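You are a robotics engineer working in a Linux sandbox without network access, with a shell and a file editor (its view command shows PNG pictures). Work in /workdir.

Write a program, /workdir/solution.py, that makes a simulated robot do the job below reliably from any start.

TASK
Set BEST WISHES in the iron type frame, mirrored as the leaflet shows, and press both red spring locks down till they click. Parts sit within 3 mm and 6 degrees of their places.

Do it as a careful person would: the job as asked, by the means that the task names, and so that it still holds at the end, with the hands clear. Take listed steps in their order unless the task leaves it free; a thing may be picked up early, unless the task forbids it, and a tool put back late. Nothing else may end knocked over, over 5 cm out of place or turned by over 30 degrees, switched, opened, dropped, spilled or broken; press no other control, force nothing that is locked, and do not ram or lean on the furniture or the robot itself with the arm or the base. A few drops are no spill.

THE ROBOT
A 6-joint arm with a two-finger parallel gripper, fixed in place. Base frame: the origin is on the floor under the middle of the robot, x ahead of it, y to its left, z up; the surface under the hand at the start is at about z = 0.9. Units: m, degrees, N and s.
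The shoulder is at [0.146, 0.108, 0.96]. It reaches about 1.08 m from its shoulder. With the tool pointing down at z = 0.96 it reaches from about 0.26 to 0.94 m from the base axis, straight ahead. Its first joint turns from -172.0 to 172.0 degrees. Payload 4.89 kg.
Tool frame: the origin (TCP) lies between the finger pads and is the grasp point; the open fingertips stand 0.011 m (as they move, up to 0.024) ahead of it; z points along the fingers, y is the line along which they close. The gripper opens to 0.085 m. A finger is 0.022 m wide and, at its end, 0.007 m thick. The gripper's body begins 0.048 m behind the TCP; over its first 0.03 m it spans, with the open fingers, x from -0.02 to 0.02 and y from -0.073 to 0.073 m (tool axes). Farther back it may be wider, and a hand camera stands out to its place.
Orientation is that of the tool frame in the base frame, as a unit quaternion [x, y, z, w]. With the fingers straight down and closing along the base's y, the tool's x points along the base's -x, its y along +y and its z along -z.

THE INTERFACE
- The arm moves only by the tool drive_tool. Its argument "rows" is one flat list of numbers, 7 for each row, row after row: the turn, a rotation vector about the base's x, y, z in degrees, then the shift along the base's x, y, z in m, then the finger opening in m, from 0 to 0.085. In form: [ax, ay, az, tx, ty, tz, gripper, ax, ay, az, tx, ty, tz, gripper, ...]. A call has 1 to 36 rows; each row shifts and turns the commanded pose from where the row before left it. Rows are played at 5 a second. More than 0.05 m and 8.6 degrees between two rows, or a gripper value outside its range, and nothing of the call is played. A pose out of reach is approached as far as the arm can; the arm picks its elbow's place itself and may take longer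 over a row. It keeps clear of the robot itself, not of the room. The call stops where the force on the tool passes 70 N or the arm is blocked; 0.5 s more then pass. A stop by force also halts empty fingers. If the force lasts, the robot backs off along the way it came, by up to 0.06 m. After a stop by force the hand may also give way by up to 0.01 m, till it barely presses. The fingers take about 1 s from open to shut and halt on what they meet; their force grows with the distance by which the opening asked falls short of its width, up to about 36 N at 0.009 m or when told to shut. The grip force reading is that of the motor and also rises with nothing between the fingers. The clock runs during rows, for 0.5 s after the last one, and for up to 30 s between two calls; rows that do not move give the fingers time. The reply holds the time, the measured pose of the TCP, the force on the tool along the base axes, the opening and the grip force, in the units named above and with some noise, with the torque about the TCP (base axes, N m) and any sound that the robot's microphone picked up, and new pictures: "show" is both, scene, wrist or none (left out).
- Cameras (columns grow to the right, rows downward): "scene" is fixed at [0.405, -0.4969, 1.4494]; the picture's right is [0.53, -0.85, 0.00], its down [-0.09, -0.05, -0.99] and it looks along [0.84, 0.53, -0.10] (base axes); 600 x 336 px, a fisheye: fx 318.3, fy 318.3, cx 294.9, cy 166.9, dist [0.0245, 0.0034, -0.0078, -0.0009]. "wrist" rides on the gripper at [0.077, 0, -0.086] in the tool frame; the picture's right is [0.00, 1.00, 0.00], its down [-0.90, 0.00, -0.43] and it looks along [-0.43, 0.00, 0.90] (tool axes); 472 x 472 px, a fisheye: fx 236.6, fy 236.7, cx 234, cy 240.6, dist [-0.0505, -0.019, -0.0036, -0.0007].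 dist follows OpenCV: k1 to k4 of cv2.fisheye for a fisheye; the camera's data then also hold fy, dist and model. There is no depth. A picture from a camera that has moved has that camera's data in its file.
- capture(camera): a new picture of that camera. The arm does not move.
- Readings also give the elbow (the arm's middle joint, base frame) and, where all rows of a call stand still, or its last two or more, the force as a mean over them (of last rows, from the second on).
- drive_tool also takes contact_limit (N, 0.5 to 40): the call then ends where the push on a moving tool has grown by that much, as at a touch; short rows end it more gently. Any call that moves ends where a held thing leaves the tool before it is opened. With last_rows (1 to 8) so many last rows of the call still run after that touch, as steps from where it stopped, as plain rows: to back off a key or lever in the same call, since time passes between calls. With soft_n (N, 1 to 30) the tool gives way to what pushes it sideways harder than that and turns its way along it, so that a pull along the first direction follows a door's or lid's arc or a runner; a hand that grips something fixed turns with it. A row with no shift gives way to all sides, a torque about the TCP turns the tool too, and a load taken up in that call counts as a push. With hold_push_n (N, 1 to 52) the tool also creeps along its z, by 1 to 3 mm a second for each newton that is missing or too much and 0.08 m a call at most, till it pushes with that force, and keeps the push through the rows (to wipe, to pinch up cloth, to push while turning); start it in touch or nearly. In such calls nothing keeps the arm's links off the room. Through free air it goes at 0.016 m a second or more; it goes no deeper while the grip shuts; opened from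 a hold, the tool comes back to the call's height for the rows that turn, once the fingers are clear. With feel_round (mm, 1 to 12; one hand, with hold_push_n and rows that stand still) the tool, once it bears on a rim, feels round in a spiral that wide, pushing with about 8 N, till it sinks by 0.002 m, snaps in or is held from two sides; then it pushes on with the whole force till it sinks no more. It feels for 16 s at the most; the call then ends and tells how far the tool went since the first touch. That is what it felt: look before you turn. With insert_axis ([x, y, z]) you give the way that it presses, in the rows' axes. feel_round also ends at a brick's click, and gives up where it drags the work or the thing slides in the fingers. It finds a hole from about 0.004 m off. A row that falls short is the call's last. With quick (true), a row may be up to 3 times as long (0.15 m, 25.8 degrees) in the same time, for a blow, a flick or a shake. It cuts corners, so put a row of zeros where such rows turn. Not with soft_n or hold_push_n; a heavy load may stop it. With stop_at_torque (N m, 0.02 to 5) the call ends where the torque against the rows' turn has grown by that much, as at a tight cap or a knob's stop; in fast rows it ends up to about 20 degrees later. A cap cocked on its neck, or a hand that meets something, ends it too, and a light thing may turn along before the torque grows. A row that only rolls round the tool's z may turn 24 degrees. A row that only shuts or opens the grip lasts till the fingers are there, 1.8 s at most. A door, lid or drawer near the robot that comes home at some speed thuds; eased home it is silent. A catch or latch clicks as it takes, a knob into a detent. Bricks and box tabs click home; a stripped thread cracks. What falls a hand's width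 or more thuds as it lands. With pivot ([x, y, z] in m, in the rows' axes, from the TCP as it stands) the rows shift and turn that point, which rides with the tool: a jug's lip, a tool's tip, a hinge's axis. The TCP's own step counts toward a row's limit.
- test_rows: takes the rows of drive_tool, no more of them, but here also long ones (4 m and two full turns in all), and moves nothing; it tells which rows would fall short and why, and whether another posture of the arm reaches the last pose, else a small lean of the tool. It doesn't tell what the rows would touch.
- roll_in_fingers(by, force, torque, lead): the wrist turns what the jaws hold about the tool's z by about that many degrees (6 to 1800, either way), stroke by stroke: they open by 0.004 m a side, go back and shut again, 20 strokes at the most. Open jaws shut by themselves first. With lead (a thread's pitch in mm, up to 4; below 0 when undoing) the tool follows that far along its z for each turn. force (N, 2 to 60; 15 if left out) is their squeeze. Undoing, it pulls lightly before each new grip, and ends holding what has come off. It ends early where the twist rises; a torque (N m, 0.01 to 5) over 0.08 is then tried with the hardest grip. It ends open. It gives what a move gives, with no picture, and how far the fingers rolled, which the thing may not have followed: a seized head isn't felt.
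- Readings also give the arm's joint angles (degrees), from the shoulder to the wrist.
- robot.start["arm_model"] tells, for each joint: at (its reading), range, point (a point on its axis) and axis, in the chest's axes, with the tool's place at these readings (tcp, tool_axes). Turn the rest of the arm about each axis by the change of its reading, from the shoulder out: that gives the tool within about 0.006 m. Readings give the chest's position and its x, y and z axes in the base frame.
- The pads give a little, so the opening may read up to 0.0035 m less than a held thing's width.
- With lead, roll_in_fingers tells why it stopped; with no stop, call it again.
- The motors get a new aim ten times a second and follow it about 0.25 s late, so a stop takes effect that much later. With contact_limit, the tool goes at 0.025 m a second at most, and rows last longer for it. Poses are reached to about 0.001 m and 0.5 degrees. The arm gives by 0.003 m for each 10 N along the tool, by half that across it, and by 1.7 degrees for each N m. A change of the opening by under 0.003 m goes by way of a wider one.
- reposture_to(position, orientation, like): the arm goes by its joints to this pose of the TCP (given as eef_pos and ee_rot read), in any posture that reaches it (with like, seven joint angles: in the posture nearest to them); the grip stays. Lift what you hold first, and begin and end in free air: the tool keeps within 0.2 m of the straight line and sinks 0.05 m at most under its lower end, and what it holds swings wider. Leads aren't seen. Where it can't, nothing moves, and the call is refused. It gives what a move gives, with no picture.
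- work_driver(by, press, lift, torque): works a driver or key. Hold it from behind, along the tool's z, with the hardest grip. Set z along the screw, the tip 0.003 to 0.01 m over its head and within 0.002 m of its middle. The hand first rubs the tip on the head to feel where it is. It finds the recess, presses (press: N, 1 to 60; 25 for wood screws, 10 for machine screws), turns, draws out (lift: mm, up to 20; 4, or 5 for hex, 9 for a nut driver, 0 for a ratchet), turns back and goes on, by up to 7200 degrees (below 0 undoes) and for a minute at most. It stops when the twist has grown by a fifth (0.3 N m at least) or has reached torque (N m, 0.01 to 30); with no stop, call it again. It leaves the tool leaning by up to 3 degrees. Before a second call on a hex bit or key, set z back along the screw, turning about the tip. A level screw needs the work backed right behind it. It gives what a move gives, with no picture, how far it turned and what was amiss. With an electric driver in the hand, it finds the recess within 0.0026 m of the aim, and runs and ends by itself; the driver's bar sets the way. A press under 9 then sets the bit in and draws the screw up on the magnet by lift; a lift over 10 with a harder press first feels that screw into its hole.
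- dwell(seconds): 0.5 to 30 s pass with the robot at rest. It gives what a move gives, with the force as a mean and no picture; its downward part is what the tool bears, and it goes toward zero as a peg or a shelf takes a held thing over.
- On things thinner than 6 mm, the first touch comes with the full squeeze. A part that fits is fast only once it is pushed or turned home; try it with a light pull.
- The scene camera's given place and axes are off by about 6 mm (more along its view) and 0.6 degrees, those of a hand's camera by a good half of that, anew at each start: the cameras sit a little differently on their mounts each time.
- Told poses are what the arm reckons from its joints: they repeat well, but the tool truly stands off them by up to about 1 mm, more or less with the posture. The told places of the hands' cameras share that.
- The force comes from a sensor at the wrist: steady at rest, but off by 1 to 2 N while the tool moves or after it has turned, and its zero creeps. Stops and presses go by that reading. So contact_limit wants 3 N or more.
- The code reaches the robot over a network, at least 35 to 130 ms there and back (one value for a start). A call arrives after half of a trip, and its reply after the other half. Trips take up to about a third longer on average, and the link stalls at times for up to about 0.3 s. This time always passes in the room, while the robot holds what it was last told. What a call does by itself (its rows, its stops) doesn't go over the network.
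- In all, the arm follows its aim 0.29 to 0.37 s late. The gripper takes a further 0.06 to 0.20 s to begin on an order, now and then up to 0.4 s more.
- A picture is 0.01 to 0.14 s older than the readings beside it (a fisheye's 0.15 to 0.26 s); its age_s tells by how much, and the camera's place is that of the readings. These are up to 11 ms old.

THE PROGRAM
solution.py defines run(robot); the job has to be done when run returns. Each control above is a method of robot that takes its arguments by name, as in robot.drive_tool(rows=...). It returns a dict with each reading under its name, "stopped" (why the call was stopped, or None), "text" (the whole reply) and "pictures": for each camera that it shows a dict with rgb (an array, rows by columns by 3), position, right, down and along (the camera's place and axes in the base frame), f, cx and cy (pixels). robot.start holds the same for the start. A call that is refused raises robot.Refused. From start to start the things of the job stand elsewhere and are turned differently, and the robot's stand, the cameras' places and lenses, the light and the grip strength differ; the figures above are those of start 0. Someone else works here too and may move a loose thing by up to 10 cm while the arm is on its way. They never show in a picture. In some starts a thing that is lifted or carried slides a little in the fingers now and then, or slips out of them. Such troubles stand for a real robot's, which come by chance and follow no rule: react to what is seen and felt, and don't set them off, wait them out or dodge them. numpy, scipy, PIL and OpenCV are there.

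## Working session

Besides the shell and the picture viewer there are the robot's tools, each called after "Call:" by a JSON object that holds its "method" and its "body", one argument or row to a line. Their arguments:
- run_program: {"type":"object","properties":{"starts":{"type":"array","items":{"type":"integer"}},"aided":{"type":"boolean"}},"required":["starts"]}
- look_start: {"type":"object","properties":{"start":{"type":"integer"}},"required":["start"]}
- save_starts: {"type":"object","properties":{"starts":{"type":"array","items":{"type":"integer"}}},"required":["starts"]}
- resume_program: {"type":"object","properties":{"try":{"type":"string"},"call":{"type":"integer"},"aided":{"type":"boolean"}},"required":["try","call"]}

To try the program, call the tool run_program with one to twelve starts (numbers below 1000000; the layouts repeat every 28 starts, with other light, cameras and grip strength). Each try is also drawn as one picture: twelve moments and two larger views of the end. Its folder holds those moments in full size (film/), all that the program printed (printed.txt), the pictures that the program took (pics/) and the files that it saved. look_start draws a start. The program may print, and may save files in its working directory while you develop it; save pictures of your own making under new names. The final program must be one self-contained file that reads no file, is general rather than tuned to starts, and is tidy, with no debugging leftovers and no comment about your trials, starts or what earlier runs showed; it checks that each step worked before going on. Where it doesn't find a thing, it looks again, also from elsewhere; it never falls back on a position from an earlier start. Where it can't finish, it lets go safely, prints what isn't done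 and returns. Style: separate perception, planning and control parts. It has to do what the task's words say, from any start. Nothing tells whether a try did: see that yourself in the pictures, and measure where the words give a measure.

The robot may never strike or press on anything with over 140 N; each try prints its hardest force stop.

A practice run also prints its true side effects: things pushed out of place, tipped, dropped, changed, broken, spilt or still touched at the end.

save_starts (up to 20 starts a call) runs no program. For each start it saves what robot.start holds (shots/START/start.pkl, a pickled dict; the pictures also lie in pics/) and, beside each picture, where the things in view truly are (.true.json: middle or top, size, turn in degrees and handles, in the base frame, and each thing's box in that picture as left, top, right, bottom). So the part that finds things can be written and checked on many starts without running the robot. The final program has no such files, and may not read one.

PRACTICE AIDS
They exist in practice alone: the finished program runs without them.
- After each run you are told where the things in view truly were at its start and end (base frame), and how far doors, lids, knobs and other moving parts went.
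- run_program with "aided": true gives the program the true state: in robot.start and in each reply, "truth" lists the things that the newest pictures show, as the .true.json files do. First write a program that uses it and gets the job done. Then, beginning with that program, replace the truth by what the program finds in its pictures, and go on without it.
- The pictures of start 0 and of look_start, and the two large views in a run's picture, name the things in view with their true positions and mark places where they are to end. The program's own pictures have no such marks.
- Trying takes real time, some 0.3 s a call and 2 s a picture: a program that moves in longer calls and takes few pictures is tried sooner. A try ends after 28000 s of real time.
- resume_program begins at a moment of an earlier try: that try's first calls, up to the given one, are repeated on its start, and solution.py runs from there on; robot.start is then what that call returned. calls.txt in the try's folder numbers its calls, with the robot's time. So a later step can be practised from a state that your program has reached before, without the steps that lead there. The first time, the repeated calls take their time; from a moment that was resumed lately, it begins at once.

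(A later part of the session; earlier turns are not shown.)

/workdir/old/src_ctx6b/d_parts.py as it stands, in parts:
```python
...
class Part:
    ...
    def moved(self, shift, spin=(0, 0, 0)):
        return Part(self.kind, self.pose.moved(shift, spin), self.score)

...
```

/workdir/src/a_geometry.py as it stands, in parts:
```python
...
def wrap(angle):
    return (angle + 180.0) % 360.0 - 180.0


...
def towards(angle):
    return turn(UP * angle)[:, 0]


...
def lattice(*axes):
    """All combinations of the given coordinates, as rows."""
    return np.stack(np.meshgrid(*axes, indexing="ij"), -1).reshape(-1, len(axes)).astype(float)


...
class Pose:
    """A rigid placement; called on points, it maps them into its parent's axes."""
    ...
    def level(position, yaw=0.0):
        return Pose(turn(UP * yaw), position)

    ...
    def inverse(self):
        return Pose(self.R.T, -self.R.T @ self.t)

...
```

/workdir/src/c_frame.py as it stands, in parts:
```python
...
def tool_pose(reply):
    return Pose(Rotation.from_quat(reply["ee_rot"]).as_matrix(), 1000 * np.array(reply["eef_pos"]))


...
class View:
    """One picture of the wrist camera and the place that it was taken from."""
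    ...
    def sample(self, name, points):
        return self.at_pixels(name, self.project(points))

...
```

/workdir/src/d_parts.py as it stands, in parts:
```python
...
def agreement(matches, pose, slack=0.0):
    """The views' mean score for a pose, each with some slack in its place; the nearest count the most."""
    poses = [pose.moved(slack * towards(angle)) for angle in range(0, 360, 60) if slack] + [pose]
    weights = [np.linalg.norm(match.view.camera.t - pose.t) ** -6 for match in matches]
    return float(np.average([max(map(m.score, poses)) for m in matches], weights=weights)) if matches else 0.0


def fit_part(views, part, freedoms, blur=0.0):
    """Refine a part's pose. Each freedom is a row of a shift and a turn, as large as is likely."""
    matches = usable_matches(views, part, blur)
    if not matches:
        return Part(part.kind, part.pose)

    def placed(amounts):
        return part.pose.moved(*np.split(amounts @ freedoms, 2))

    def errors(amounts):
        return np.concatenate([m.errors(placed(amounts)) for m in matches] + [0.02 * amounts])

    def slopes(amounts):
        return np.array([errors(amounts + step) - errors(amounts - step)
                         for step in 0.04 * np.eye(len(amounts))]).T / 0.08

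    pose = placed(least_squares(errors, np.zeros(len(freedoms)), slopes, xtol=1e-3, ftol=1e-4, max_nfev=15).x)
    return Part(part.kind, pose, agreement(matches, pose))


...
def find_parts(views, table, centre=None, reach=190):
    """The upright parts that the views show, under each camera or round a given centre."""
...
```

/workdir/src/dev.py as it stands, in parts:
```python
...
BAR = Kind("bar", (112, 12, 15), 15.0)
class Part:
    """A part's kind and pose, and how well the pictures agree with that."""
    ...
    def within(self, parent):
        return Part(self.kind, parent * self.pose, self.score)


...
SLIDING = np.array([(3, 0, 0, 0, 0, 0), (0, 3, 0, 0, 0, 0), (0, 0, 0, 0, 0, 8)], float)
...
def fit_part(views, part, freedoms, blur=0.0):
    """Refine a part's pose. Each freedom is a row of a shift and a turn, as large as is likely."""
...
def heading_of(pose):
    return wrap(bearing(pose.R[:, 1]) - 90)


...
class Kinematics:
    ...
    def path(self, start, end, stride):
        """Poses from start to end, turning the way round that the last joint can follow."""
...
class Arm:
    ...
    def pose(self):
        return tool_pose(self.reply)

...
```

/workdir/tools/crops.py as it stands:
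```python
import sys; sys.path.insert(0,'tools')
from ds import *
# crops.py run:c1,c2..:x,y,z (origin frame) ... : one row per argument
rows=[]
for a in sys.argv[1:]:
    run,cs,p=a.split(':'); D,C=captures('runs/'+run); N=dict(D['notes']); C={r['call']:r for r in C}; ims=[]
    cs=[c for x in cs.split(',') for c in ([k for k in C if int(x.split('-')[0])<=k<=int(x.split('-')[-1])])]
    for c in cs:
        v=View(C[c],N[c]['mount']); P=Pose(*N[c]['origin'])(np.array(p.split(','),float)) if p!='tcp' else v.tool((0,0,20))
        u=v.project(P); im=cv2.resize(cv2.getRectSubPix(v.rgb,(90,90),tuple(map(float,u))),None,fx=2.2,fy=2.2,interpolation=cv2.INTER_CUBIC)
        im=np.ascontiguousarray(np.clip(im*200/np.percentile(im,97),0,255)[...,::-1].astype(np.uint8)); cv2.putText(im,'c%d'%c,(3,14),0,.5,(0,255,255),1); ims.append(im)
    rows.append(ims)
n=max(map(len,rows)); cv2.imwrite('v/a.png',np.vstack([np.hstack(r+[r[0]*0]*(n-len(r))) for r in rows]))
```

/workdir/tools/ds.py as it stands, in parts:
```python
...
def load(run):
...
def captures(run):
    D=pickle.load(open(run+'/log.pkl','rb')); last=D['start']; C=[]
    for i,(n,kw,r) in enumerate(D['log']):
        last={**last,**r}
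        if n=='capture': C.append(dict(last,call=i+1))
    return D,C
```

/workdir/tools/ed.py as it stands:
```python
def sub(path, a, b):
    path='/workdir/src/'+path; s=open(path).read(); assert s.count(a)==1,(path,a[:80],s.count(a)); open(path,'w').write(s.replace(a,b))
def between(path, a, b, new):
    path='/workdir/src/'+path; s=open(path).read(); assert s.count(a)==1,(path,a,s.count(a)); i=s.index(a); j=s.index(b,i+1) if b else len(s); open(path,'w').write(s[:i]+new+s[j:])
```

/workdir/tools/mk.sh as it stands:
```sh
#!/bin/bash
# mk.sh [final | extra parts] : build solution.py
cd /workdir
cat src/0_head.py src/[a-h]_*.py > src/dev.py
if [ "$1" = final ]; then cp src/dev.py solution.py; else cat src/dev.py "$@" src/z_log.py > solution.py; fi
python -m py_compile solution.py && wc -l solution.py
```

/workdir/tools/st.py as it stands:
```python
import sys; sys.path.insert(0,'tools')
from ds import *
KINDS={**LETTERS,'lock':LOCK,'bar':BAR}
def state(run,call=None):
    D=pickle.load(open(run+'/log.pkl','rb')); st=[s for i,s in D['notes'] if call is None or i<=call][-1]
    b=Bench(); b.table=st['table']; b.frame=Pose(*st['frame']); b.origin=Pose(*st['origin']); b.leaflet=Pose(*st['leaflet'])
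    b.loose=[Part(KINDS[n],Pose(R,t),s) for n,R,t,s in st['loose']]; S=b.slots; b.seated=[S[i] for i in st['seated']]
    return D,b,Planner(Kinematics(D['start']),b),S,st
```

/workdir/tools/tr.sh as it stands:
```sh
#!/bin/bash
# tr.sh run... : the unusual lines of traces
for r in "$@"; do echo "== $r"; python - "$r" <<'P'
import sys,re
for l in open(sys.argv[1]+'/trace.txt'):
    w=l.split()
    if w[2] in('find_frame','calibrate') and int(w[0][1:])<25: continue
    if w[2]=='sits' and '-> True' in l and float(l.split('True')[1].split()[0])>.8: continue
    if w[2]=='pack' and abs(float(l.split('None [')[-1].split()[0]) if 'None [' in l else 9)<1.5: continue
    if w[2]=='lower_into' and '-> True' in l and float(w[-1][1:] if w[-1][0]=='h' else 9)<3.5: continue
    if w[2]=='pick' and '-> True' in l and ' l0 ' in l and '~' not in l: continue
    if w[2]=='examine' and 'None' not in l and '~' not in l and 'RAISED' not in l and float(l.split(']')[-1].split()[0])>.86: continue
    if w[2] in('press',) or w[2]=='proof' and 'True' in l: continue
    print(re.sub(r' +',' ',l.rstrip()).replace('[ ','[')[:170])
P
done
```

View /workdir/v/a.png

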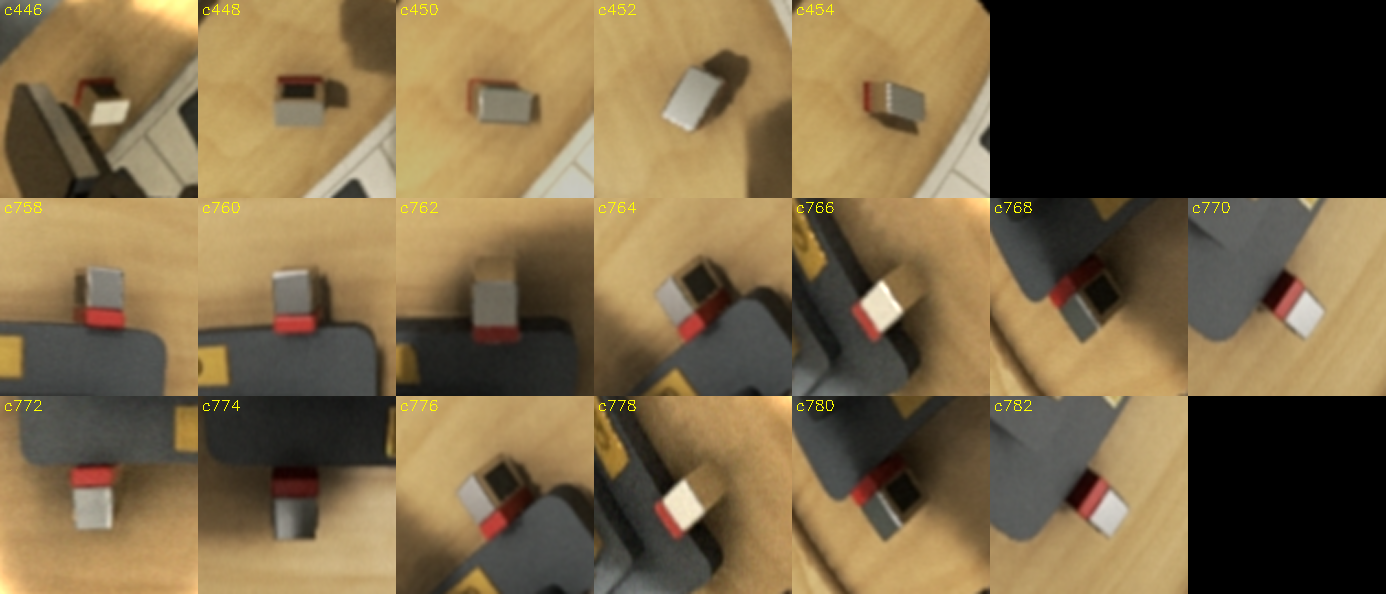

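```bash
cd /workdir && tools/tr.sh runs/029_start13 | cut -c1-150 | head -70
```

```text
== runs/029_start13
c63 t96 take_stock . -> None | **BEEHILOSSSTWbll cpu36
c108 t189 ! None INJECTED: the held thing left the tool [253.7 33.2 81.4]
c131 t225 examine_all_round T~[310.8 70.2 7.5] 0.00 . -> T~[311.3 69.4 7.5] 0.88 fit 0.87
c131 t225 examine T~[310.8 70.2 7.5] 0.00 -172.8 -> T~[311.3 69.4 7.5] 0.88
c131 t225 search_round T . -> None T~[311.3 69.4 7.5] 0.88 | *BEEHILOSSSTWll cpu12
c143 t251 examine_all_round T~[311.3 69.4 7.5] 0.88 . -> T~[311.4 69.5 7.6] 0.90 fit 0.93
c143 t251 examine T~[311.3 69.4 7.5] 0.88 -53.5 -> T~[311.4 69.5 7.6] 0.90
c147 t264 pick G(T~[311.4 69.5 7.6] 0.90 h81 l40 w21) -> True w20.7
c152 t275 put_down [39.5 -120. 25.2] -> T[20.9 -120. 11.7] 0.90
c233 t388 ! None INJECTED: the held thing left the tool [-73.9 -83.7 81. ]
c256 t445 examine_all_round *~[-79.2 -106.6 7.1] 0.00 . -> *~[-78.7 -107.4 7.9] 0.91 fit 0.93
c256 t445 examine *~[-79.2 -106.6 7.1] 0.00 175.3 -> *~[-78.7 -107.4 7.9] 0.91
c256 t445 search_round * . -> None *~[-78.7 -107.4 7.9] 0.91 | *EHILOSSWll cpu44
c268 t471 examine_all_round *~[-78.7 -107.4 7.9] 0.91 . -> *~[-78.9 -107.4 7.8] 0.92 fit 0.94
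c268 t471 examine *~[-78.7 -107.4 7.9] 0.91 -15.1 -> *~[-78.9 -107.4 7.8] 0.92 cpu3
c272 t484 pick G(*~[-78.9 -107.4 7.8] 0.92 h119 l40 w21) -> True w20.7
c277 t496 put_down [39.2 -120. 25.2] -> *[19.9 -120. 11.6] 0.90
c293 t521 pack *[27.8 16.9 24.5] 0.00 -> None [-1.6 -0.5 1.8]
c344 t584 ! None INJECTED: the held thing left the tool [-176.7 54.3 80.6]
c344 t584 put_down [26. -120. 36.3] RAISED Slip()
c367 t630 examine_all_round H~~[-175.3 74. 13.5] 0.00 . -> H~[-174.9 73.7 14.5] 0.92 fit 0.91
c367 t630 examine H~~[-175.3 74. 13.5] 0.00 126.9 -> H~[-174.9 73.7 14.5] 0.92
c367 t630 search_round H . -> None H~[-174.9 73.7 14.5] 0.92 | HILOSWll cpu20
c380 t663 examine_all_round H~[-174.9 73.7 14.5] 0.92 . -> H~[-174.7 73.5 14.6] 0.93 fit 0.94
c380 t663 examine H~[-174.9 73.7 14.5] 0.92 -141.6 -> H~[-174.7 73.5 14.6] 0.93
c384 t672 pick G(H~[-174.7 73.5 14.6] 0.93 h173 l0 w16) -> True w15.9
c389 t679 put_down [14. -120. 34.5] -> H~[20.3 -120. 10.5] 0.90
c401 t705 examine_all_round H~[20.3 -120. 10.5] 0.90 . -> H~[19.5 -119.5 10.5] 0.92 fit 0.85
c401 t705 examine H~[20.3 -120. 10.5] 0.90 -134.8 -> H~[19.5 -119.5 10.5] 0.92
c405 t714 pick G(H~[19.5 -119.5 10.5] 0.92 h-1 l-50 w16) -> True w15.9
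c410 t723 put_down [5.2 -120. 26.8] -> H[20.6 -120. 11.4] 0.90
c460 t802 ! None INJECTED: the held thing left the tool [116.5 37.5 81.7]
c483 t864 examine_all_round I~~~[28.2 -52.4 27.6] 0.00 . -> None fit 0.62
c483 t864 examine I~~~[28.2 -52.4 27.6] 0.00 -24.5 -> None cpu4
c495 t889 examine_all_round I~~~[120.4 49.9 11.8] 0.00 . -> I~~~[121.9 50.8 15.5] 0.00 fit 0.85
c495 t889 examine I~~~[120.4 49.9 11.8] 0.00 -159.1 -> I~~~[121.9 50.8 15.5] 0.00 cpu4
c495 t889 search_round I . -> None I~~~[121.9 50.8 15.5] 0.00 | ILOWll cpu47
c507 t910 examine_all_round I~~~[121.9 50.8 15.5] 0.00 . -> I~~~[121.7 50.7 15.4] 0.00 fit 0.84 cpu3
c507 t910 examine I~~~[121.9 50.8 15.5] 0.00 64.7 -> I~~~[121.7 50.7 15.4] 0.00 cpu3
c511 t920 pick G(I~~~[121.7 50.7 15.4] 0.00 h-158 l0 w8) -> True w8.1
c516 t928 put_down [20. -120. 40.7] -> I~~~[19.5 -120. 15.6] 0.90
c528 t952 examine_all_round I~~~[19.5 -120. 15.6] 0.90 . -> I~[33.2 -119.1 10.4] 0.78 fit 0.88 cpu3
c528 t952 examine I~~~[19.5 -120. 15.6] 0.90 45.2 -> I~[33.2 -119.1 10.4] 0.78 cpu4
c532 t962 pick G(I~[33.2 -119.1 10.4] 0.78 h-0 l40 w8) -> True w8.1
c537 t971 put_down [36.4 -120. 25.4] -> I[19.4 -120. 12.1] 0.90
c566 t1022 ! None INJECTED: the held thing left the tool [-29.1 29.6 83.1]
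c589 t1078 examine_all_round W~~[-55.2 110.5 10.1] 0.00 . -> W~[-54.7 110. 10.8] 0.85 fit 0.90 cpu3
c589 t1078 examine W~~[-55.2 110.5 10.1] 0.00 52.8 -> W~[-54.7 110. 10.8] 0.85 cpu4
c589 t1078 search_round W . -> None W~[-54.7 110. 10.8] 0.85 | LOWll cpu42
c602 t1110 examine_all_round W~[-54.7 110. 10.8] 0.85 . -> W~[-54.8 110. 11.2] 0.85 fit 0.87
c602 t1110 examine W~[-54.7 110. 10.8] 0.85 -144.0 -> W~[-54.8 110. 11.2] 0.85 cpu3
c607 t1127 pick G(W~[-54.8 110. 11.2] 0.85 h-10 l-50 w21) -> True w20.7
c612 t1135 put_down [5.8 -120. 26.7] -> W[20.2 -120. 11.5] 0.90
c616 t1139 examine W[20.2 -120. 11.5] 0.90 -134.8 -> None
c638 t1202 examine_all_round W~~[-11.3 -41.2 32.3] 0.00 . -> W~~[-11.6 -40.1 30.8] 0.00 fit 0.93
c638 t1202 examine W~~[-11.3 -41.2 32.3] 0.00 -134.6 -> W~~[-11.6 -40.1 30.8] 0.00 cpu4
c638 t1202 search_round W . -> None W~~[-11.6 -40.1 30.8] 0.00 S[6.2 -31.8 24.5] 0.82 | **BEEHLOSSSWll cpu38
c650 t1231 examine_all_round W~~[-11.6 -40.1 30.8] 0.00 . -> W~~[-11.7 -40. 31.4] 0.00 fit 0.89
c650 t1231 examine W~~[-11.6 -40.1 30.8] 0.00 -161.1 -> W~~[-11.7 -40. 31.4] 0.00 cpu3
```

```bash
cd /workdir && tools/tr.sh runs/029_start14 | cut -c1-130 | head -42; tools/tr.sh runs/029_start18 | cut -c1-150 | tail -48
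```

```text
== runs/029_start14
c60 t98 take_stock . -> None | **BEEHILOSSSTWbll cpu35
c73 t153 lower_into bar[0. 0. 20.5] 0.00 -> True h5.1
c77 t157 sits bar[0. 0. 20.5] 0.00 . -> True 0.77 [1.9 1. ] -0.6
c105 t201 ! None INJECTED: the held thing left the tool [75. 7.7 82.1]
c129 t268 examine_all_round T~[116.6 42. 7.1] 0.00 . -> T~[109.9 13.1 7.7] 0.92 fit 0.90
c129 t268 examine T~[116.6 42. 7.1] 0.00 -10.1 -> T~[109.9 13.1 7.7] 0.92
c129 t268 search_round T . -> None T~[109.9 13.1 7.7] 0.92 | *BEEHILOSSSTWll cpu46
c142 t298 examine_all_round T~[109.9 13.1 7.7] 0.92 . -> T~[109.7 12.9 7.5] 0.91 fit 0.98
c142 t298 examine T~[109.9 13.1 7.7] 0.92 -133.5 -> T~[109.7 12.9 7.5] 0.91
c146 t308 pick G(T~[109.7 12.9 7.5] 0.91 h2 l-50 w21) -> True w20.8
c151 t318 put_down [-78. -120. 26.7] -> T[-60.9 -120. 12. ] 0.90
c183 t368 lower_into S[-14.6 16.9 24.5] 0.00 -> True h4.6
c224 t433 lower_into E[-1.1 16.9 24.5] 0.00 -> False h29.3
c229 t442 put_down [-73.9 -120. 39.2] -> E[-80. -120. 11.5] 0.90
c229 t442 put_aside -> E[-80. -120. 11.5] 0.90
c255 t484 lower_into E[-1.1 16.9 24.5] 0.00 -> True h8.0
c294 t546 lower_into B[12.8 16.9 24.5] 0.00 -> False h30.1
c299 t554 put_down [85.3 -120. 39.3] -> B[80. -120. 11.5] 0.90
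c299 t554 put_aside -> B[80. -120. 11.5] 0.90
c342 t615 lower_into B[12.8 16.9 24.5] 0.00 -> False h29.5
c347 t623 put_down [-15.3 -120. 39.4] -> B[-20. -120. 11.5] 0.90
c347 t623 put_aside -> B[-20. -120. 11.5] 0.90
c385 t677 lower_into B[12.8 16.9 24.5] 0.00 -> False h29.6
c390 t686 put_down [-15.9 -120. 38.9] -> B[-20. -120. 11.5] 0.90
c390 t686 put_aside -> B[-20. -120. 11.5] 0.90
c433 t746 lower_into B[12.8 16.9 24.5] 0.00 -> False h29.7
c438 t754 put_down [85.1 -120. 39.8] -> B[80. -120. 11.5] 0.90
c438 t754 put_aside -> B[80. -120. 11.5] 0.90
c477 t810 lower_into B[12.8 16.9 24.5] 0.00 -> False h28.9
c482 t818 put_down [84.1 -120. 39.4] -> B[80. -120. 11.5] 0.90
c482 t818 put_aside -> B[80. -120. 11.5] 0.90
c502 t846 lower_into B[12.8 16.9 24.5] 0.00 -> True h7.9
c563 t937 lower_into S[-44. -16.9 24.5] 0.00 -> False h29.8
c568 t945 put_down [-14.7 -120. 39.7] -> S[-20. -120. 11.5] 0.90
c568 t945 put_aside -> S[-20. -120. 11.5] 0.90
c602 t991 lower_into E[-30.6 -16.9 24.5] 0.00 -> True h3.8
c618 t1040 pick G(H[-194.9 76.4 15.5] 0.97 h-21 l-15 w16) -> True w16.0
c623 t1048 put_down [-75.3 -120. 35.7] -> H[-79.9 -120. 11.4] 0.90
c636 t1069 lower_into H[-16.1 -16.9 24.5] 0.00 -> True h4.1
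c651 t1110 pick G(S[-251.6 172.1 11.5] 0.96 h120 l40 w14) -> True w14.0
c656 t1120 put_down [80. -130.9 31. ] -> S[80. -119.7 11. ] 0.90
== runs/029_start18
c60 t83 take_stock . -> None | **BEEHILOSSSTWbll cpu42
c144 t232 ! None INJECTED: the held thing left the tool [177.9 -41.3 81.8]
c167 t284 examine_all_round E~~[194.6 -84.9 15.7] 0.00 . -> E~~[194.3 -84.9 16. ] 0.00 fit 0.92
c167 t284 examine E~~[194.6 -84.9 15.7] 0.00 -41.2 -> E~~[194.3 -84.9 16. ] 0.00 cpu3
c167 t284 search_round E . -> None E~~[194.3 -84.9 16. ] 0.00 | *BEEHILOSSWll cpu29
c215 t350 ! None INJECTED: the held thing left the tool [20.5 80.2 83.5]
c226 t360 search_round * . -> None L[50.1 4.2 15.5] 0.80 E~~[194.3 -84.9 16. ] 0.00 | *EHILLOSSWll cpu8
c274 t438 examine_all_round E~~[194.3 -84.9 16. ] 0.00 . -> E~~[194.3 -84.9 15.9] 0.00 fit 0.92
c274 t438 examine E~~[194.3 -84.9 16. ] 0.00 53.4 -> E~~[194.3 -84.9 15.9] 0.00 cpu3
c278 t446 pick G(E~~[194.3 -84.9 15.9] 0.00 h99 l0 w21) -> True w21.2
c283 t454 put_down [40. -120. 36.3] -> E~~[40. -120.2 11.9] 0.90
c295 t479 examine_all_round E~~[40. -120.2 11.9] 0.90 . -> E~~[40.1 -120. 11.9] 0.00 fit 0.85
c295 t479 examine E~~[40. -120.2 11.9] 0.90 45.1 -> E~~[40.1 -120. 11.9] 0.00 cpu3
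c299 t489 pick G(E~~[40.1 -120. 11.9] 0.00 h-0 l-50 w13) -> True w13.2
c304 t498 put_down [26.2 -120. 26.9] -> E~[39.8 -120. 9.7] 0.90
c317 t523 examine_all_round E~[39.8 -120. 9.7] 0.90 . -> E~[40.4 -120.3 10.2] 0.92 fit 0.84
c317 t523 examine E~[39.8 -120. 9.7] 0.90 -134.9 -> E~[40.4 -120.3 10.2] 0.92
c321 t532 pick G(E~[40.4 -120.3 10.2] 0.92 h1 l-50 w13) -> True w13.2
c326 t541 put_down [25.2 -120. 26.9] -> E[40.4 -120. 11.1] 0.90
c354 t584 ! None INJECTED: the held thing left the tool [-25. 0.3 82.9]
c377 t647 examine_all_round H~~~[-30.8 0.6 44.6] 0.00 . -> H~~~[-31.2 -0.7 45.2] 0.89 fit 0.89
c377 t647 examine H~~~[-30.8 0.6 44.6] 0.00 45.3 -> H~~~[-31.2 -0.7 45.2] 0.89
c377 t647 search_round H . -> None H~~~[-31.2 -0.7 45.2] 0.89 L[50.1 4.2 15.5] 0.80 | HILLOSWll cpu40
c390 t682 examine_all_round H~~~[-31.2 -0.7 45.2] 0.89 . -> H~~~[-31.1 -0.4 44.9] 0.91 fit 0.90
c390 t682 examine H~~~[-31.2 -0.7 45.2] 0.89 133.3 -> H~~~[-31.1 -0.4 44.9] 0.91
c395 t697 pick G(H~~~[-31.1 -0.4 44.9] 0.91 h-90 l0 w16) -> True w16.0
c400 t706 put_down [40. -120. 40.5] -> H~~~[40.2 -120. 15.1] 0.90
c412 t729 examine_all_round H~~~[40.2 -120. 15.1] 0.90 . -> None fit 0.54
c412 t729 examine H~~~[40.2 -120. 15.1] 0.90 45.1 -> None
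c422 t741 search_round H . -> None L[50.1 4.2 15.5] 0.80 | HILLOSWll cpu5
c509 t883 ! None INJECTED: the held thing left the tool [-19.8 65.8 80.1]
c532 t945 examine_all_round lock~[-4.8 80.5 7.2] 0.00 . -> None fit 0.59
c532 t945 examine lock~[-4.8 80.5 7.2] 0.00 41.9 -> None cpu4
c532 t945 search_round lock . -> None L[50.1 4.2 15.5] 0.80 | LLOl cpu53
c623 t1106 examine_all_round lock~[-70.1 119. 6.5] 0.00 . -> lock~[-69.9 119. 6.9] 0.90 fit 0.89
c623 t1106 examine lock~[-70.1 119. 6.5] 0.00 -45.1 -> lock~[-69.9 119. 6.9] 0.90 cpu4
c623 t1106 search_all lock . -> None lock~[-69.9 119. 6.9] 0.90 L[50.1 4.2 15.5] 0.80 | LLOl cpu89
c638 t1149 examine_all_round lock~[-69.9 119. 6.9] 0.90 . -> lock~[-69.5 118.7 7.2] 0.81 fit 0.89
c638 t1149 examine lock~[-69.9 119. 6.9] 0.90 -152.3 -> lock~[-69.5 118.7 7.2] 0.81 cpu3
c643 t1166 pick G(lock~[-69.5 118.7 7.2] 0.81 h-17 l-50 w21) -> True w20.8
c648 t1175 put_down [61.8 -120. 26.7] -> lock[79.8 -120. 10.6] 0.90
c666 t1203 find_frame -> None
c679 t1225 sits S[-14.6 16.9 24.5] 0.00 . -> False 0.27 [-3. 1.6] -10.2
c701 t1287 examine_all_round S~~~[-12.4 11.1 27.3] 0.00 . -> S~~~[-12.5 11. 29. ] 0.89 fit 0.81
c701 t1287 examine S~~~[-12.4 11.1 27.3] 0.00 -45.0 -> S~~~[-12.5 11. 29. ] 0.89
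c701 t1287 search_round S . -> None S~~~[-12.5 11. 29. ] 0.89 L[50.1 4.2 15.5] 0.80 | *BELLLOS cpu41
c701 t1287 proof -> False cpu42
```

```bash
cd /workdir && cat tools/calls.py; python tools/calls.py 029_start13 602:616; python tools/calls.py 029_start18 638:650; python tools/calls.py 029_start14 61:78; grep -n "bar" runs/029_start14/trace.txt | head
```

```text
import sys; sys.path.insert(0,'tools')
from ds import *
D=pickle.load(open(sys.argv[1]+'/log.pkl','rb')); np.set_printoptions(precision=1)
for rng in sys.argv[2:]:
    a,b=map(int,rng.split(':'))
    st=[s for i,s in D['notes'] if i<=b][-1]; F=Pose(*st['frame'])
    for i in range(a,b+1):
        n,kw,r=D['log'][i-1]
        if n=='capture': print(i,'capture'); continue
        p=F.inverse()*tool_pose(r)
        print(i,len(kw.get('rows',[]))//7,'cl',kw.get('contact_limit'),p.t,'h%.1f'%heading_of(p),'F',F.R.T@r['contact_force'],'w%.1f'%(1000*r['grip_width']),(r['stopped'] or '')[:60],r.get('heard') or '')
    print()
4:c64 t133 examine bar[  15.9 -129.4    7.5] 0.87 72.6 -> bar[  18.1 -128.4    7.5] 0.92  
5:c68 t141 pick G(bar[  18.1 -128.4    7.5] 0.92 h-153 l0 w12) -> True w12.0 
6:c73 t153 lower_into bar[ 0.   0.  20.5] 0.00 -> True h5.1 
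7:c77 t157 sits bar[ 0.   0.  20.5] 0.00 . -> True 0.77 [1.9 1. ] -0.6 Traceback (most recent call last):
  File "/workdir/tools/calls.py", line 3, in <module>
    D=pickle.load(open(sys.argv[1]+'/log.pkl','rb')); np.set_printoptions(precision=1)
                  ~~~~^^^^^^^^^^^^^^^^^^^^^^^^^^^^^
FileNotFoundError: [Errno 2] No such file or directory: '029_start13/log.pkl'
Traceback (most recent call last):
  File "/workdir/tools/calls.py", line 3, in <module>
    D=pickle.load(open(sys.argv[1]+'/log.pkl','rb')); np.set_printoptions(precision=1)
                  ~~~~^^^^^^^^^^^^^^^^^^^^^^^^^^^^^
FileNotFoundError: [Errno 2] No such file or directory: '029_start18/log.pkl'
Traceback (most recent call last):
  File "/workdir/tools/calls.py", line 3, in <module>
    D=pickle.load(open(sys.argv[1]+'/log.pkl','rb')); np.set_printoptions(precision=1)
                  ~~~~^^^^^^^^^^^^^^^^^^^^^^^^^^^^^
FileNotFoundError: [Errno 2] No such file or directory: '029_start14/log.pkl'
```

```bash
cd /workdir && sed -i "s#open(sys.argv\[1\]+'/log.pkl'#open('runs/'+sys.argv[1].replace('runs/','')+'/log.pkl'#" tools/calls.py; python tools/calls.py 029_start13 602:616; python tools/calls.py 029_start18 638:650; python tools/calls.py 029_start14 61:78; python tools/crops.py 029_start14:61-77:18,-128,7.5 029_start14:61-77:0,0,20; python - <<'E'
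import sys; sys.path.insert(0,'tools')
from st import *
D,C=captures('runs/029_start14'); _,b,pl,S,st=state('runs/029_start14',66)
for r in C:
    if r['call']<80:
        for t in r.get('truth',[]):
            if 'bar' in t['name']: print(r['call'],b.origin.inverse()(1000*np.array(t['centre'])).round(1),wrap(t['yaw']-b.origin.yaw).round(),t['tilt'],end='; ')
E
```

```text
602 capture
603 36 cl None [-33.1 108.2  57.9] h-9.5 F [ 1.1  1.9 -2.0] w31.8  
604 7 cl None [-33.0 107.5  41.3] h-9.8 F [ 0.6  0.4 -1.8] w31.8  
605 5 cl 6 [-40.1 107.5  25.5] h-9.9 F [-0.1  0.0  0.0] w31.8  
606 1 cl None [-40.1 107.5  25.5] h-9.9 F [-0.1 -0.1  0.5] w20.7  
607 1 cl None [-28.5 105.4  50.7] h-9.8 F [-0.2 -0.5 -0.1] w20.7  
608 16 cl None [   4.9 -119.5   39.2] h0.2 F [1.8 2.6 2.8] w21.1  
609 9 cl 3.5 [   4.8 -119.4   39.3] h0.2 F [-0.3  0.1  0.5] w21.1 stopped in row 3: the force on the tool changed by as much a 
610 1 cl None [   4.9 -119.5   39.3] h0.2 F [-0.1  0.3  0.3] w21.1  
611 1 cl None [   4.9 -119.5   39.3] h0.2 F [ 0.3 -0.0 -0.1] w30.7  
612 1 cl None [  -6.0 -119.7   70.1] h0.2 F [-0.2  0.1 -0.2] w30.7  
613 8 cl None [ 62.0 -90.2 100.7] h0.2 F [-1.1 -1.6 -0.6] w59.6  
614 capture
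615 4 cl None [  20.1 -119.8   69.4] h0.2 F [-0.6 -1.2 -0.2] w59.6  
616 capture

638 capture
639 36 cl None [-45.8 106.2  64.2] h26.9 F [0.1 0.6 2.6] w32.4  
640 9 cl None [-46.5 108.6  43.3] h-17.2 F [0.3 1.3 2.5] w32.4  
641 6 cl 6 [-53.8 114.2  25.1] h-17.2 F [-0.3 -0.4 -0.3] w32.4  
642 1 cl None [-53.8 114.2  25.2] h-17.2 F [-0.5 -0.1 -0.2] w20.8  
643 1 cl None [-42.9 110.3  50.1] h-17.2 F [-0.1  0.0 -0.9] w20.8  
644 17 cl None [  61.9 -120.0   38.2] h0.0 F [ 0.4 -1.2 -3.5] w20.8  
645 8 cl 3.5 [  61.6 -119.2   27.8] h-0.1 F [-0.6  0.4  0.7] w20.8 stopped in row 8: the force on the tool changed by as much a 
646 1 cl None [  61.6 -119.2   27.8] h-0.1 F [ 0.2 -0.1  0.6] w20.8  
647 1 cl None [  61.6 -119.2   27.8] h-0.1 F [-0.1 -0.1 -0.1] w30.8  
648 1 cl None [  51.2 -119.8   58.0] h0.0 F [-0.0 -0.3 -0.8] w30.8  
649 9 cl None [121.0 -90.0 100.1] h-0.1 F [-0.1  0.8  0.1] w60.8  
650 capture

61 14 cl None [  -6.7 -175.6   96.7] h-152.5 F [-0.2  1.3 -4.1] w60.0  
62 capture
63 4 cl None [  16.0 -129.4   66.2] h-152.4 F [-0.2  0.8 -4.3] w60.0  
64 capture
65 3 cl None [  18.2 -128.2   45.6] h-152.4 F [-0.1  1.3 -3.8] w23.2  
66 5 cl 6 [  18.0 -128.5   29.9] h-152.4 F [-0.4  0.4  0.1] w23.2  
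67 1 cl None [  18.0 -128.5   29.8] h-152.9 F [0.1 0.3 0.3] w12.0  
68 1 cl None [  18.1 -128.3   53.8] h-152.9 F [ 0.1 -0.0 -0.6] w12.0  
69 29 cl None [25.9  1.0 73.5] h0.3 F [ 0.1 -2.1  3.7] w12.0  
70 capture
71 2 cl None [ 0.2 -0.6 72.8] h0.3 F [ 1.1 -1.5  3.6] w12.0  
72 5 cl 6 [ 0.7  0.3 55.0] h-0.2 F [-0.4 -0.2  0.0] w12.0  
73 5 cl 6 [ 0.2  0.3 47.9] h-0.2 F [-1.5 -0.1  3.8] w12.0  
74 4 cl 4 [ 0.1  0.3 46.8] h-0.2 F [-0.0 -0.4  0.8] w12.0 stopped in row 4: the force on the tool changed by as much a 
75 1 cl None [ 0.1  0.3 46.8] h-0.2 F [ 0.2 -1.3  0.0] w16.0  
76 4 cl None [ 0.2  0.5 86.7] h-0.2 F [-0.3  0.0 -0.6] w16.0  
77 capture
78 15 cl None [ 99.6 -99.0 101.0] h102.3 F [-0.2  0.8 -1.5] w60.4  
Traceback (most recent call last):
  File "<stdin>", line 7, in <module>
AttributeError: 'float' object has no attribute 'round'
```

```bash
cd /workdir && python - <<'E'
import sys; sys.path.insert(0,'tools')
from st import *
D,C=captures('runs/029_start14'); _,b,pl,S,st=state('runs/029_start14',66)
for r in C:
    if 50<r['call']<110:
        for t in r.get('truth',[]):
            if 'bar' in t['name']: print(r['call'],b.origin.inverse()(1000*np.array(t['centre'])).round(1),round(wrap(t['yaw']-b.origin.yaw)),t['tilt'],end='; ')
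E
```

```text
52 [  16.70 -129.00    6.50] -152 0; 54 [  16.70 -129.00    6.50] -152 0; 56 [  16.70 -129.00    6.50] -152 0; 58 [  16.70 -129.00    6.50] -152 0; 60 [  16.70 -129.00    6.50] -152 0; 62 [  16.70 -129.00    6.50] -152 0; 64 [  16.70 -129.00    6.50] -152 0; 70 [29.10  1.80 50.50] 0 0; 77 [ 2.90  1.10 25.50] 0 5; 79 [ 2.90  1.10 25.50] 0 5; 81 [ 2.90  1.10 25.50] 0 5; 87 [ 2.90  1.10 25.50] 0 5; 96 [ 2.90  1.10 25.50] 0 5; 98 [ 2.90  1.10 25.50] 0 5; 100 [ 2.90  1.10 25.50] 0 5; 108 [ 2.90  1.10 25.50] 0 5; 
```

```bash
cd /workdir && python - <<'E'
import sys; sys.path.insert(0,'tools')
from st import *
D,C=captures('runs/029_start14'); C={r['call']:r for r in C}
im=[cv2.resize(np.asarray(C[c]['pictures']['wrist']['rgb'])[60:400,66:406,::-1],None,fx=1.1,fy=1.1) for c in (62,64,70,77)]
cv2.imwrite('v/a.png',np.hstack(im))
E
```

```text
(no output)
```

View /workdir/v/a.png

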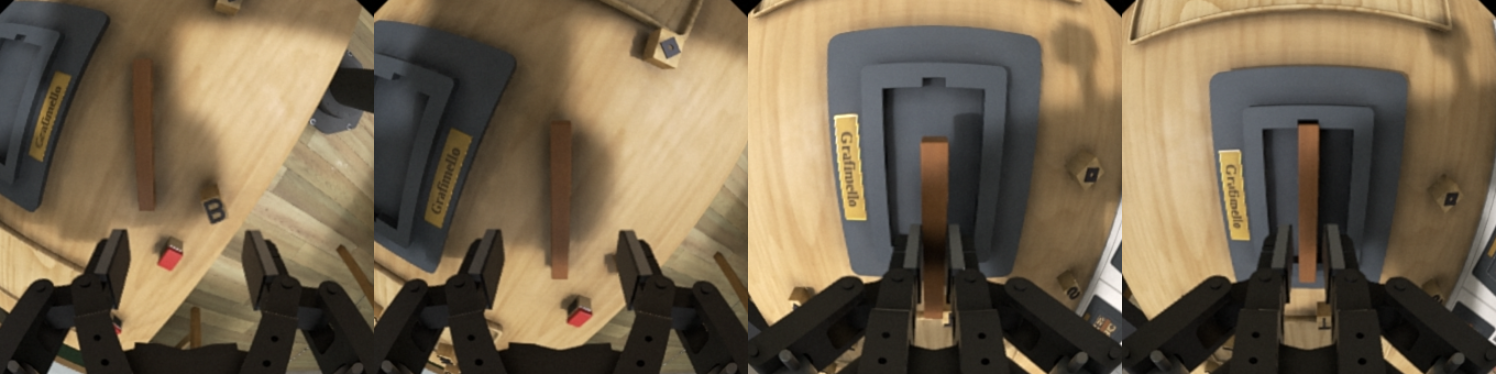

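```bash
cd /workdir && cat > tools/barstat.py <<'E'
import sys,re; sys.path.insert(0,'tools')
from st import *
for run in sorted(sum((glob.glob('runs/%s_*'%k) for k in sys.argv[1:]),[])):
    D,C=captures(run); N=dict(D['notes']); L=D['log']
    for l in open(run+'/trace.txt'):
        if ' lower_into bar' not in l: continue
        c=int(l.split()[0][1:]); cap=[r for r in C if r['call']<c][-1]; st=N[cap['call']]; nxt=[s for i,s in D['notes'] if i>c][0]
        F=Pose(*nxt['frame']); load=Part(BAR,Pose(*st['load'][1:3])); bel=load.within(tool_pose(cap)).centre
        T={t['name']:t for t in cap['truth']}; tb=1000*np.array(T['spacing_bar']['centre']); tf=[1000*np.array(t['centre']) for k,t in T.items() if 'frame' in k]
        rel=((tb-bel)-((tf[0]-F.t) if tf else 0))@F.R
        k=next(i for i in range(c,c+6) if L[i][1].get('contact_limit')==4)
        fin=F.inverse()(load.within(tool_pose(L[k][2])).centre)-[0,0,20.5]
        print(run[5:],l.split()[-1],'held-believed',((tb-bel)@F.R)[:2].round(1),'rel frame',rel[:2].round(1),'final',fin.round(1),'F',(F.R.T@L[c-1][2]['contact_force']).round(1))
E
python tools/barstat.py 016 017 025 026 027 028 029 2>&1 | cut -c1-150
```

```text
Traceback (most recent call last):
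  File "/workdir/tools/barstat.py", line 9, in <module>
    T={t['name']:t for t in cap['truth']}; tb=1000*np.array(T['spacing_bar']['centre']); tf=[1000*np.array(t['centre']) for k,t in T.items() if 'frame
                                                            ~^^^^^^^^^^^^^^^
KeyError: 'spacing_bar'
```

```bash
cd /workdir && sed -i "s/T\['spacing_bar'\]/next(t for k,t in T.items() if 'bar' in k)/" tools/barstat.py && python tools/barstat.py 016 017 025 026 027 028 029 2>&1 | cut -c1-150
```

```text
016_start1 h1.8 held-believed [-0.00 -0.80] rel frame [-0.40  0.40] final [ 0.40 -0.10  0.00] F [-0.50  0.10 -0.60]
016_start5 h2.5 held-believed [-0.70  0.20] rel frame [-0.90  0.20] final [-0.10 -0.20  0.30] F [ 0.30  0.10 -0.40]
017_start12 h2.8 held-believed [ 0.50 -0.50] rel frame [ 0.50 -0.20] final [-0.50 -0.40  0.00] F [ 0.00  0.10 -0.30]
017_start15 h3.6 held-believed [ 0.70 -0.20] rel frame [ 1.00 -0.70] final [-0.40  0.00  1.90] F [-3.30  1.20  1.30]
017_start5 h2.3 held-believed [-0.10 -0.20] rel frame [-0.20 -0.00] final [-0.20 -0.30  0.20] F [-0.10  0.20 -0.30]
017_start6 h3.7 held-believed [0.10 0.70] rel frame [-0.20  0.20] final [-0.60  0.00  3.70] F [ 0.80 -0.50  3.20]
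025_start0 h2.4 held-believed [0.10 0.20] rel frame [0.40 0.30] final [ 0.00 -0.10  0.20] F [-0.50 -0.10  0.70]
025_start16 h2.3 held-believed [ 0.20 -0.10] rel frame [0.00 0.60] final [-0.40 -0.10 -0.10] F [-0.10 -0.10  0.10]
025_start17 h3.8 held-believed [-0.80  0.30] rel frame [-0.80  0.20] final [ 0.40 -0.10  3.80] F [ 0.00 -0.10  2.70]
025_start19 h3.2 held-believed [0.50 0.60] rel frame [0.10 0.30] final [-0.60  0.20  0.00] F [ 0.10  0.50 -0.50]
025_start3 h2.8 held-believed [0.40 0.20] rel frame [0.30 0.60] final [-0.10 -0.10  0.30] F [-1.30 -2.10  1.30]
025_start4 h2.9 held-believed [-0.90 -0.40] rel frame [ 0.30 -0.40] final [-0.10  0.00  1.80] F [-1.10 -1.30  1.40]
026_start2 h2.6 held-believed [ 0.10 -0.20] rel frame [ 0.20 -0.00] final [0.00 0.00 0.10] F [-0.10  0.10 -0.30]
026_start7 h3.3 held-believed [0.60 0.30] rel frame [ 0.10 -0.00] final [ 0.10 -0.20  2.40] F [-0.60  0.70 -0.10]
026_start8 h2.5 held-believed [-0.30 -0.60] rel frame [-0.30 -1.00] final [ 0.40  0.00 -0.10] F [0.20 0.40 0.50]
026_start9 h5.3 held-believed [1.30 0.20] rel frame [ 0.90 -0.00] final [-0.30 -0.00  2.90] F [-1.20 -0.10  4.50]
027_start0 h2.8 held-believed [ 0.30 -0.40] rel frame [ 0.30 -0.30] final [-0.10 -0.30  0.20] F [-0.30 -0.30 -0.20]
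027_start1 h2.3 held-believed [-0.20 -0.10] rel frame [0.00 0.80] final [-0.40 -0.10  0.30] F [-0.20  0.10 -0.90]
027_start16 h2.4 held-believed [0.20 0.10] rel frame [0.60 0.80] final [-0.50 -0.20 -0.10] F [0.40 0.10 0.00]
027_start4 h2.3 held-believed [-0.30 -0.10] rel frame [0.80 0.30] final [-0.40 -0.20 -0.10] F [-0.10 -0.10  1.00]
028_start2 h2.5 held-believed [ 0.10 -0.30] rel frame [1.00 0.50] final [ 0.20 -0.30  1.30] F [-0.20 -1.10  0.60]
028_start7 h2.4 held-believed [0.20 0.30] rel frame [-0.20 -0.10] final [ 0.10 -0.10 -0.10] F [ 0.10 -0.10  0.00]
028_start9 h3.4 held-believed [-0.00  0.40] rel frame [-0.20  0.30] final [ 0.20 -0.20  0.20] F [-0.30  0.10  0.20]
029_start10 h2.4 held-believed [0.20 0.20] rel frame [-0.10  0.10] final [ 0.30 -0.50 -0.20] F [-0.10 -0.20  0.20]
029_start11 h2.4 held-believed [ 0.90 -0.70] rel frame [1.00 0.00] final [-0.30  0.10  0.10] F [-0.60  0.00 -0.10]
029_start13 h2.2 held-believed [ 0.30 -0.30] rel frame [ 0.80 -0.30] final [-0.10  0.00 -0.20] F [-0.00 -0.10 -0.30]
029_start14 h5.1 held-believed [3.50 0.80] rel frame [2.70 0.30] final [-0.10  0.30  4.00] F [-1.50 -0.10  3.80]
029_start18 h2.4 held-believed [0.30 0.40] rel frame [ 0.30 -0.10] final [ 0.00 -0.30 -0.20] F [-0.10 -0.30 -0.80]
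029_start8 h2.3 held-believed [-0.10 -0.50] rel frame [ 0.00 -0.70] final [0.00 0.30 1.40] F [-0.20 -0.50 -0.50]
```

```bash
cd /workdir && cat > tools/barfit.py <<'E'
import sys,re; sys.path.insert(0,'tools')
from st import *
def barviews(*keys):
    for run in sorted(sum((glob.glob('runs/%s*'%k) for k in keys),[])):
        D,C=captures(run); N=dict(D['notes']); T=open(run+'/trace.txt').read().split('\n')
        for l,m in zip(T,T[1:]):
            if ' examine bar[' in l and ' pick G(bar[' in m:
                c=int(l.split()[0][1:]); caps=[r for r in C if r['call']<=c][-2:]; st=N[c]
                t=next(t for t in caps[-1]['truth'] if 'bar' in t['name'])
                tf=[t for r in C if r['call']<40 for t in r['truth'] if 'frame' in t['name']][0]
                bias=(1000*np.array(tf['centre'])-st['origin'][1])*[1,1,0]
                p=Part(BAR,Pose.level((*(1000*np.array(t['centre'])-bias)[:2],st['table']+15),t['yaw']))
                yield run[5:],[View(r,st['mount']) for r in caps],p,st['table']
if __name__=='__main__':
    rows=[]
    for name,V,p,table in barviews(*sys.argv[1:]):
        f=[fit_part(vs,p,SLIDING) for vs in (V[:1],V[1:],V)]; ax=p.pose.R[:,0]*np.sign(p.pose.R[:,0]@towards(heading_of(V[1].tool)))
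        print(name,[round((q.centre-p.centre)@ax,1) for q in f],[round(q.score,2) for q in f])
        if name.endswith('14'):
            g=f[2].pose(lattice(np.arange(-20,20,.2),np.arange(-75,75,.2),[0])[:,[1,0,2]]).reshape(200,750,3)
            for v in V:
                r=v.sample('redness',g); l=v.sample('light',g); im=np.hstack([np.clip(r*300,0,255),np.clip(l*200/l.max(),0,255)]).astype(np.uint8)
                for x in (95,655,845,1405): im[:50,x]=255; im[150:,x]=255
                rows.append(im)
    cv2.imwrite('v/a.png',np.vstack(rows))
E
python tools/barfit.py 017 025 027 028 029 | sed 's/np.float64//g'
```

```text
017_start12 [(-0.0), (-0.5), (-0.4)] [0.9, 0.94, 0.92]
017_start15 [(0.2), (0.5), (0.3)] [0.93, 0.95, 0.94]
017_start5 [(0.0), (0.3), (0.2)] [0.96, 0.94, 0.95]
017_start6 [(-0.1), (0.2), (0.1)] [0.95, 0.92, 0.92]
025_start0 [(0.7), (1.2), (1.0)] [0.93, 0.92, 0.92]
025_start16 [(0.5), (0.2), (0.3)] [0.95, 0.97, 0.96]
025_start17 [(0.4), (1.1), (0.7)] [0.91, 0.91, 0.89]
025_start19 [(0.2), (0.9), (0.5)] [0.96, 0.97, 0.96]
025_start3 [(0.2), (0.7), (0.4)] [0.96, 0.96, 0.96]
025_start4 [(-1.0), (-0.8), (-0.9)] [0.97, 0.95, 0.96]
027_start0 [(0.3), (0.9), (0.6)] [0.93, 0.92, 0.92]
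027_start1 [(0.1), (0.6), (0.3)] [0.94, 0.96, 0.94]
027_start16 [(0.3), (0.1), (0.2)] [0.95, 0.98, 0.96]
027_start4 [(-1.2), (-0.9), (-1.1)] [0.97, 0.95, 0.96]
028_start2 [(0.5), (0.9), (0.7)] [0.91, 0.94, 0.93]
028_start2 [(0.2), (0.4), (0.3)] [0.9, 0.93, 0.92]
028_start7 [(0.6), (1.0), (0.8)] [0.96, 0.96, 0.96]
028_start8 [(1.1), (0.5), (0.7)] [0.95, 0.94, 0.94]
028_start9 [(0.2), (0.3), (0.3)] [0.95, 0.95, 0.95]
029_start10 [(0.1), (0.3), (0.2)] [0.96, 0.97, 0.96]
029_start11 [(0.9), (0.4), (0.6)] [0.93, 0.95, 0.94]
029_start11 [(0.8), (0.6), (0.7)] [0.88, 0.81, 0.83]
029_start11 [(-0.1), (-0.2), (-0.1)] [0.94, 0.96, 0.95]
029_start13 [(0.9), (0.2), (0.6)] [0.96, 0.97, 0.97]
029_start14 [(-0.4), (-0.0), (-0.2)] [0.94, 0.95, 0.95]
029_start18 [(1.0), (0.8), (0.8)] [0.95, 0.95, 0.94]
029_start8 [(0.6), (0.1), (0.3)] [0.95, 0.95, 0.95]
```

View /workdir/v/a.png

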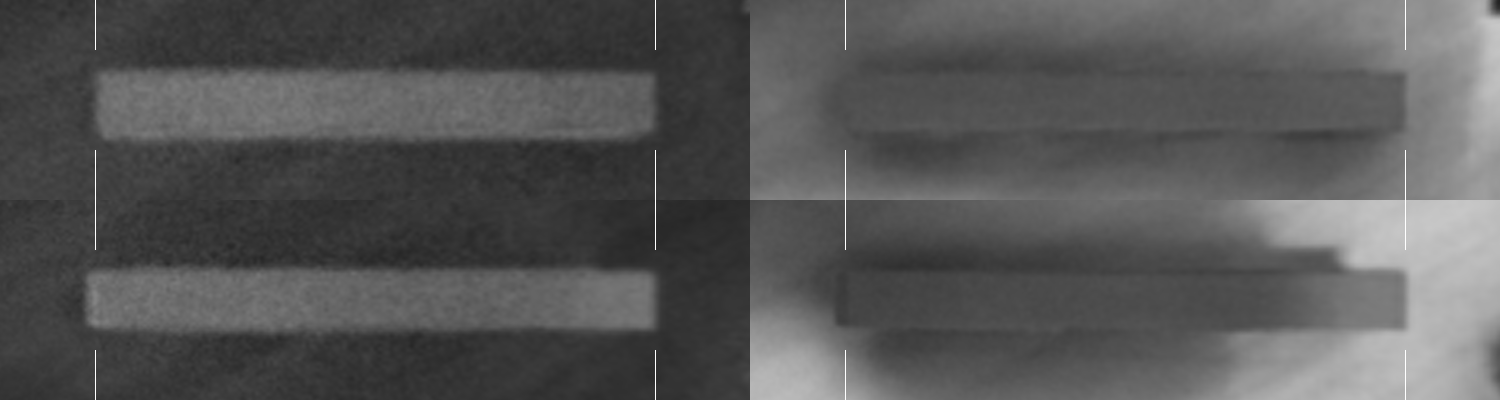

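```bash
cd /workdir && cat > tools/barfit2.py <<'E'
from barfit import *
out=[]
for name,V,p,table in barviews(*sys.argv[1:]):
    f=[q for q in find_parts(V,table,p.centre,60) if q.kind is BAR]; ax=p.pose.R[:,0]*np.sign(p.pose.R[:,0]@towards(heading_of(V[1].tool)))
    out.append('%s %.1f(%.2f)'%(name[1:3]+name[9:],(f[0].centre-p.centre)@ax,f[0].score) if f else name+' none')
print(*out,sep=', ')
E
python tools/barfit2.py 017 025 027 028 029; python - <<'E'
import sys; sys.path.insert(0,'tools')
from ed import *
sub('d_parts.py','''    return Part(part.kind, pose, agreement(matches, pose))
''','''    if part.kind is BAR:    # only its ends tell how far along it lies, too little for the solver
        pose = max((pose.moved(pose.R[:, 0] * slide) for slide in np.linspace(-4, 4, 41)),
                   key=lambda slid: agreement(matches, slid))
    return Part(part.kind, pose, agreement(matches, pose))
''')
E
tools/mk.sh; python tools/barfit2.py 017 025 027 028 029
```

```text
1712 -0.4(0.92), 1715 0.3(0.94), 175 0.2(0.95), 176 -0.6(0.91), 250 1.0(0.92), 2516 0.3(0.96), 2517 0.3(0.91), 2519 0.5(0.96), 253 0.4(0.96), 254 -0.9(0.95), 270 0.6(0.92), 271 0.4(0.95), 2716 0.2(0.97), 274 -1.1(0.95), 282 0.7(0.93), 282 0.4(0.92), 287 0.8(0.96), 288 0.7(0.95), 289 0.4(0.95), 2910 0.2(0.96), 2911 0.7(0.94), 2911 0.5(0.84), 2911 -0.2(0.95), 2913 0.5(0.97), 2914 -2.4(0.92), 2918 0.8(0.95), 298 0.4(0.95)
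2008 solution.py
1712 -0.5(0.92), 1715 0.3(0.94), 175 0.2(0.95), 176 -0.7(0.91), 250 1.0(0.92), 2516 0.3(0.96), 2517 0.4(0.91), 2519 0.7(0.96), 253 0.4(0.96), 254 -0.9(0.95), 270 0.5(0.92), 271 0.4(0.95), 2716 0.2(0.97), 274 -1.1(0.95), 282 0.7(0.93), 282 0.3(0.92), 287 0.8(0.96), 288 0.7(0.95), 289 0.3(0.95), 2910 0.2(0.96), 2911 0.6(0.94), 2911 0.3(0.84), 2911 -0.2(0.95), 2913 0.5(0.97), 2914 -0.2(0.95), 2918 0.8(0.95), 298 0.4(0.95)
```

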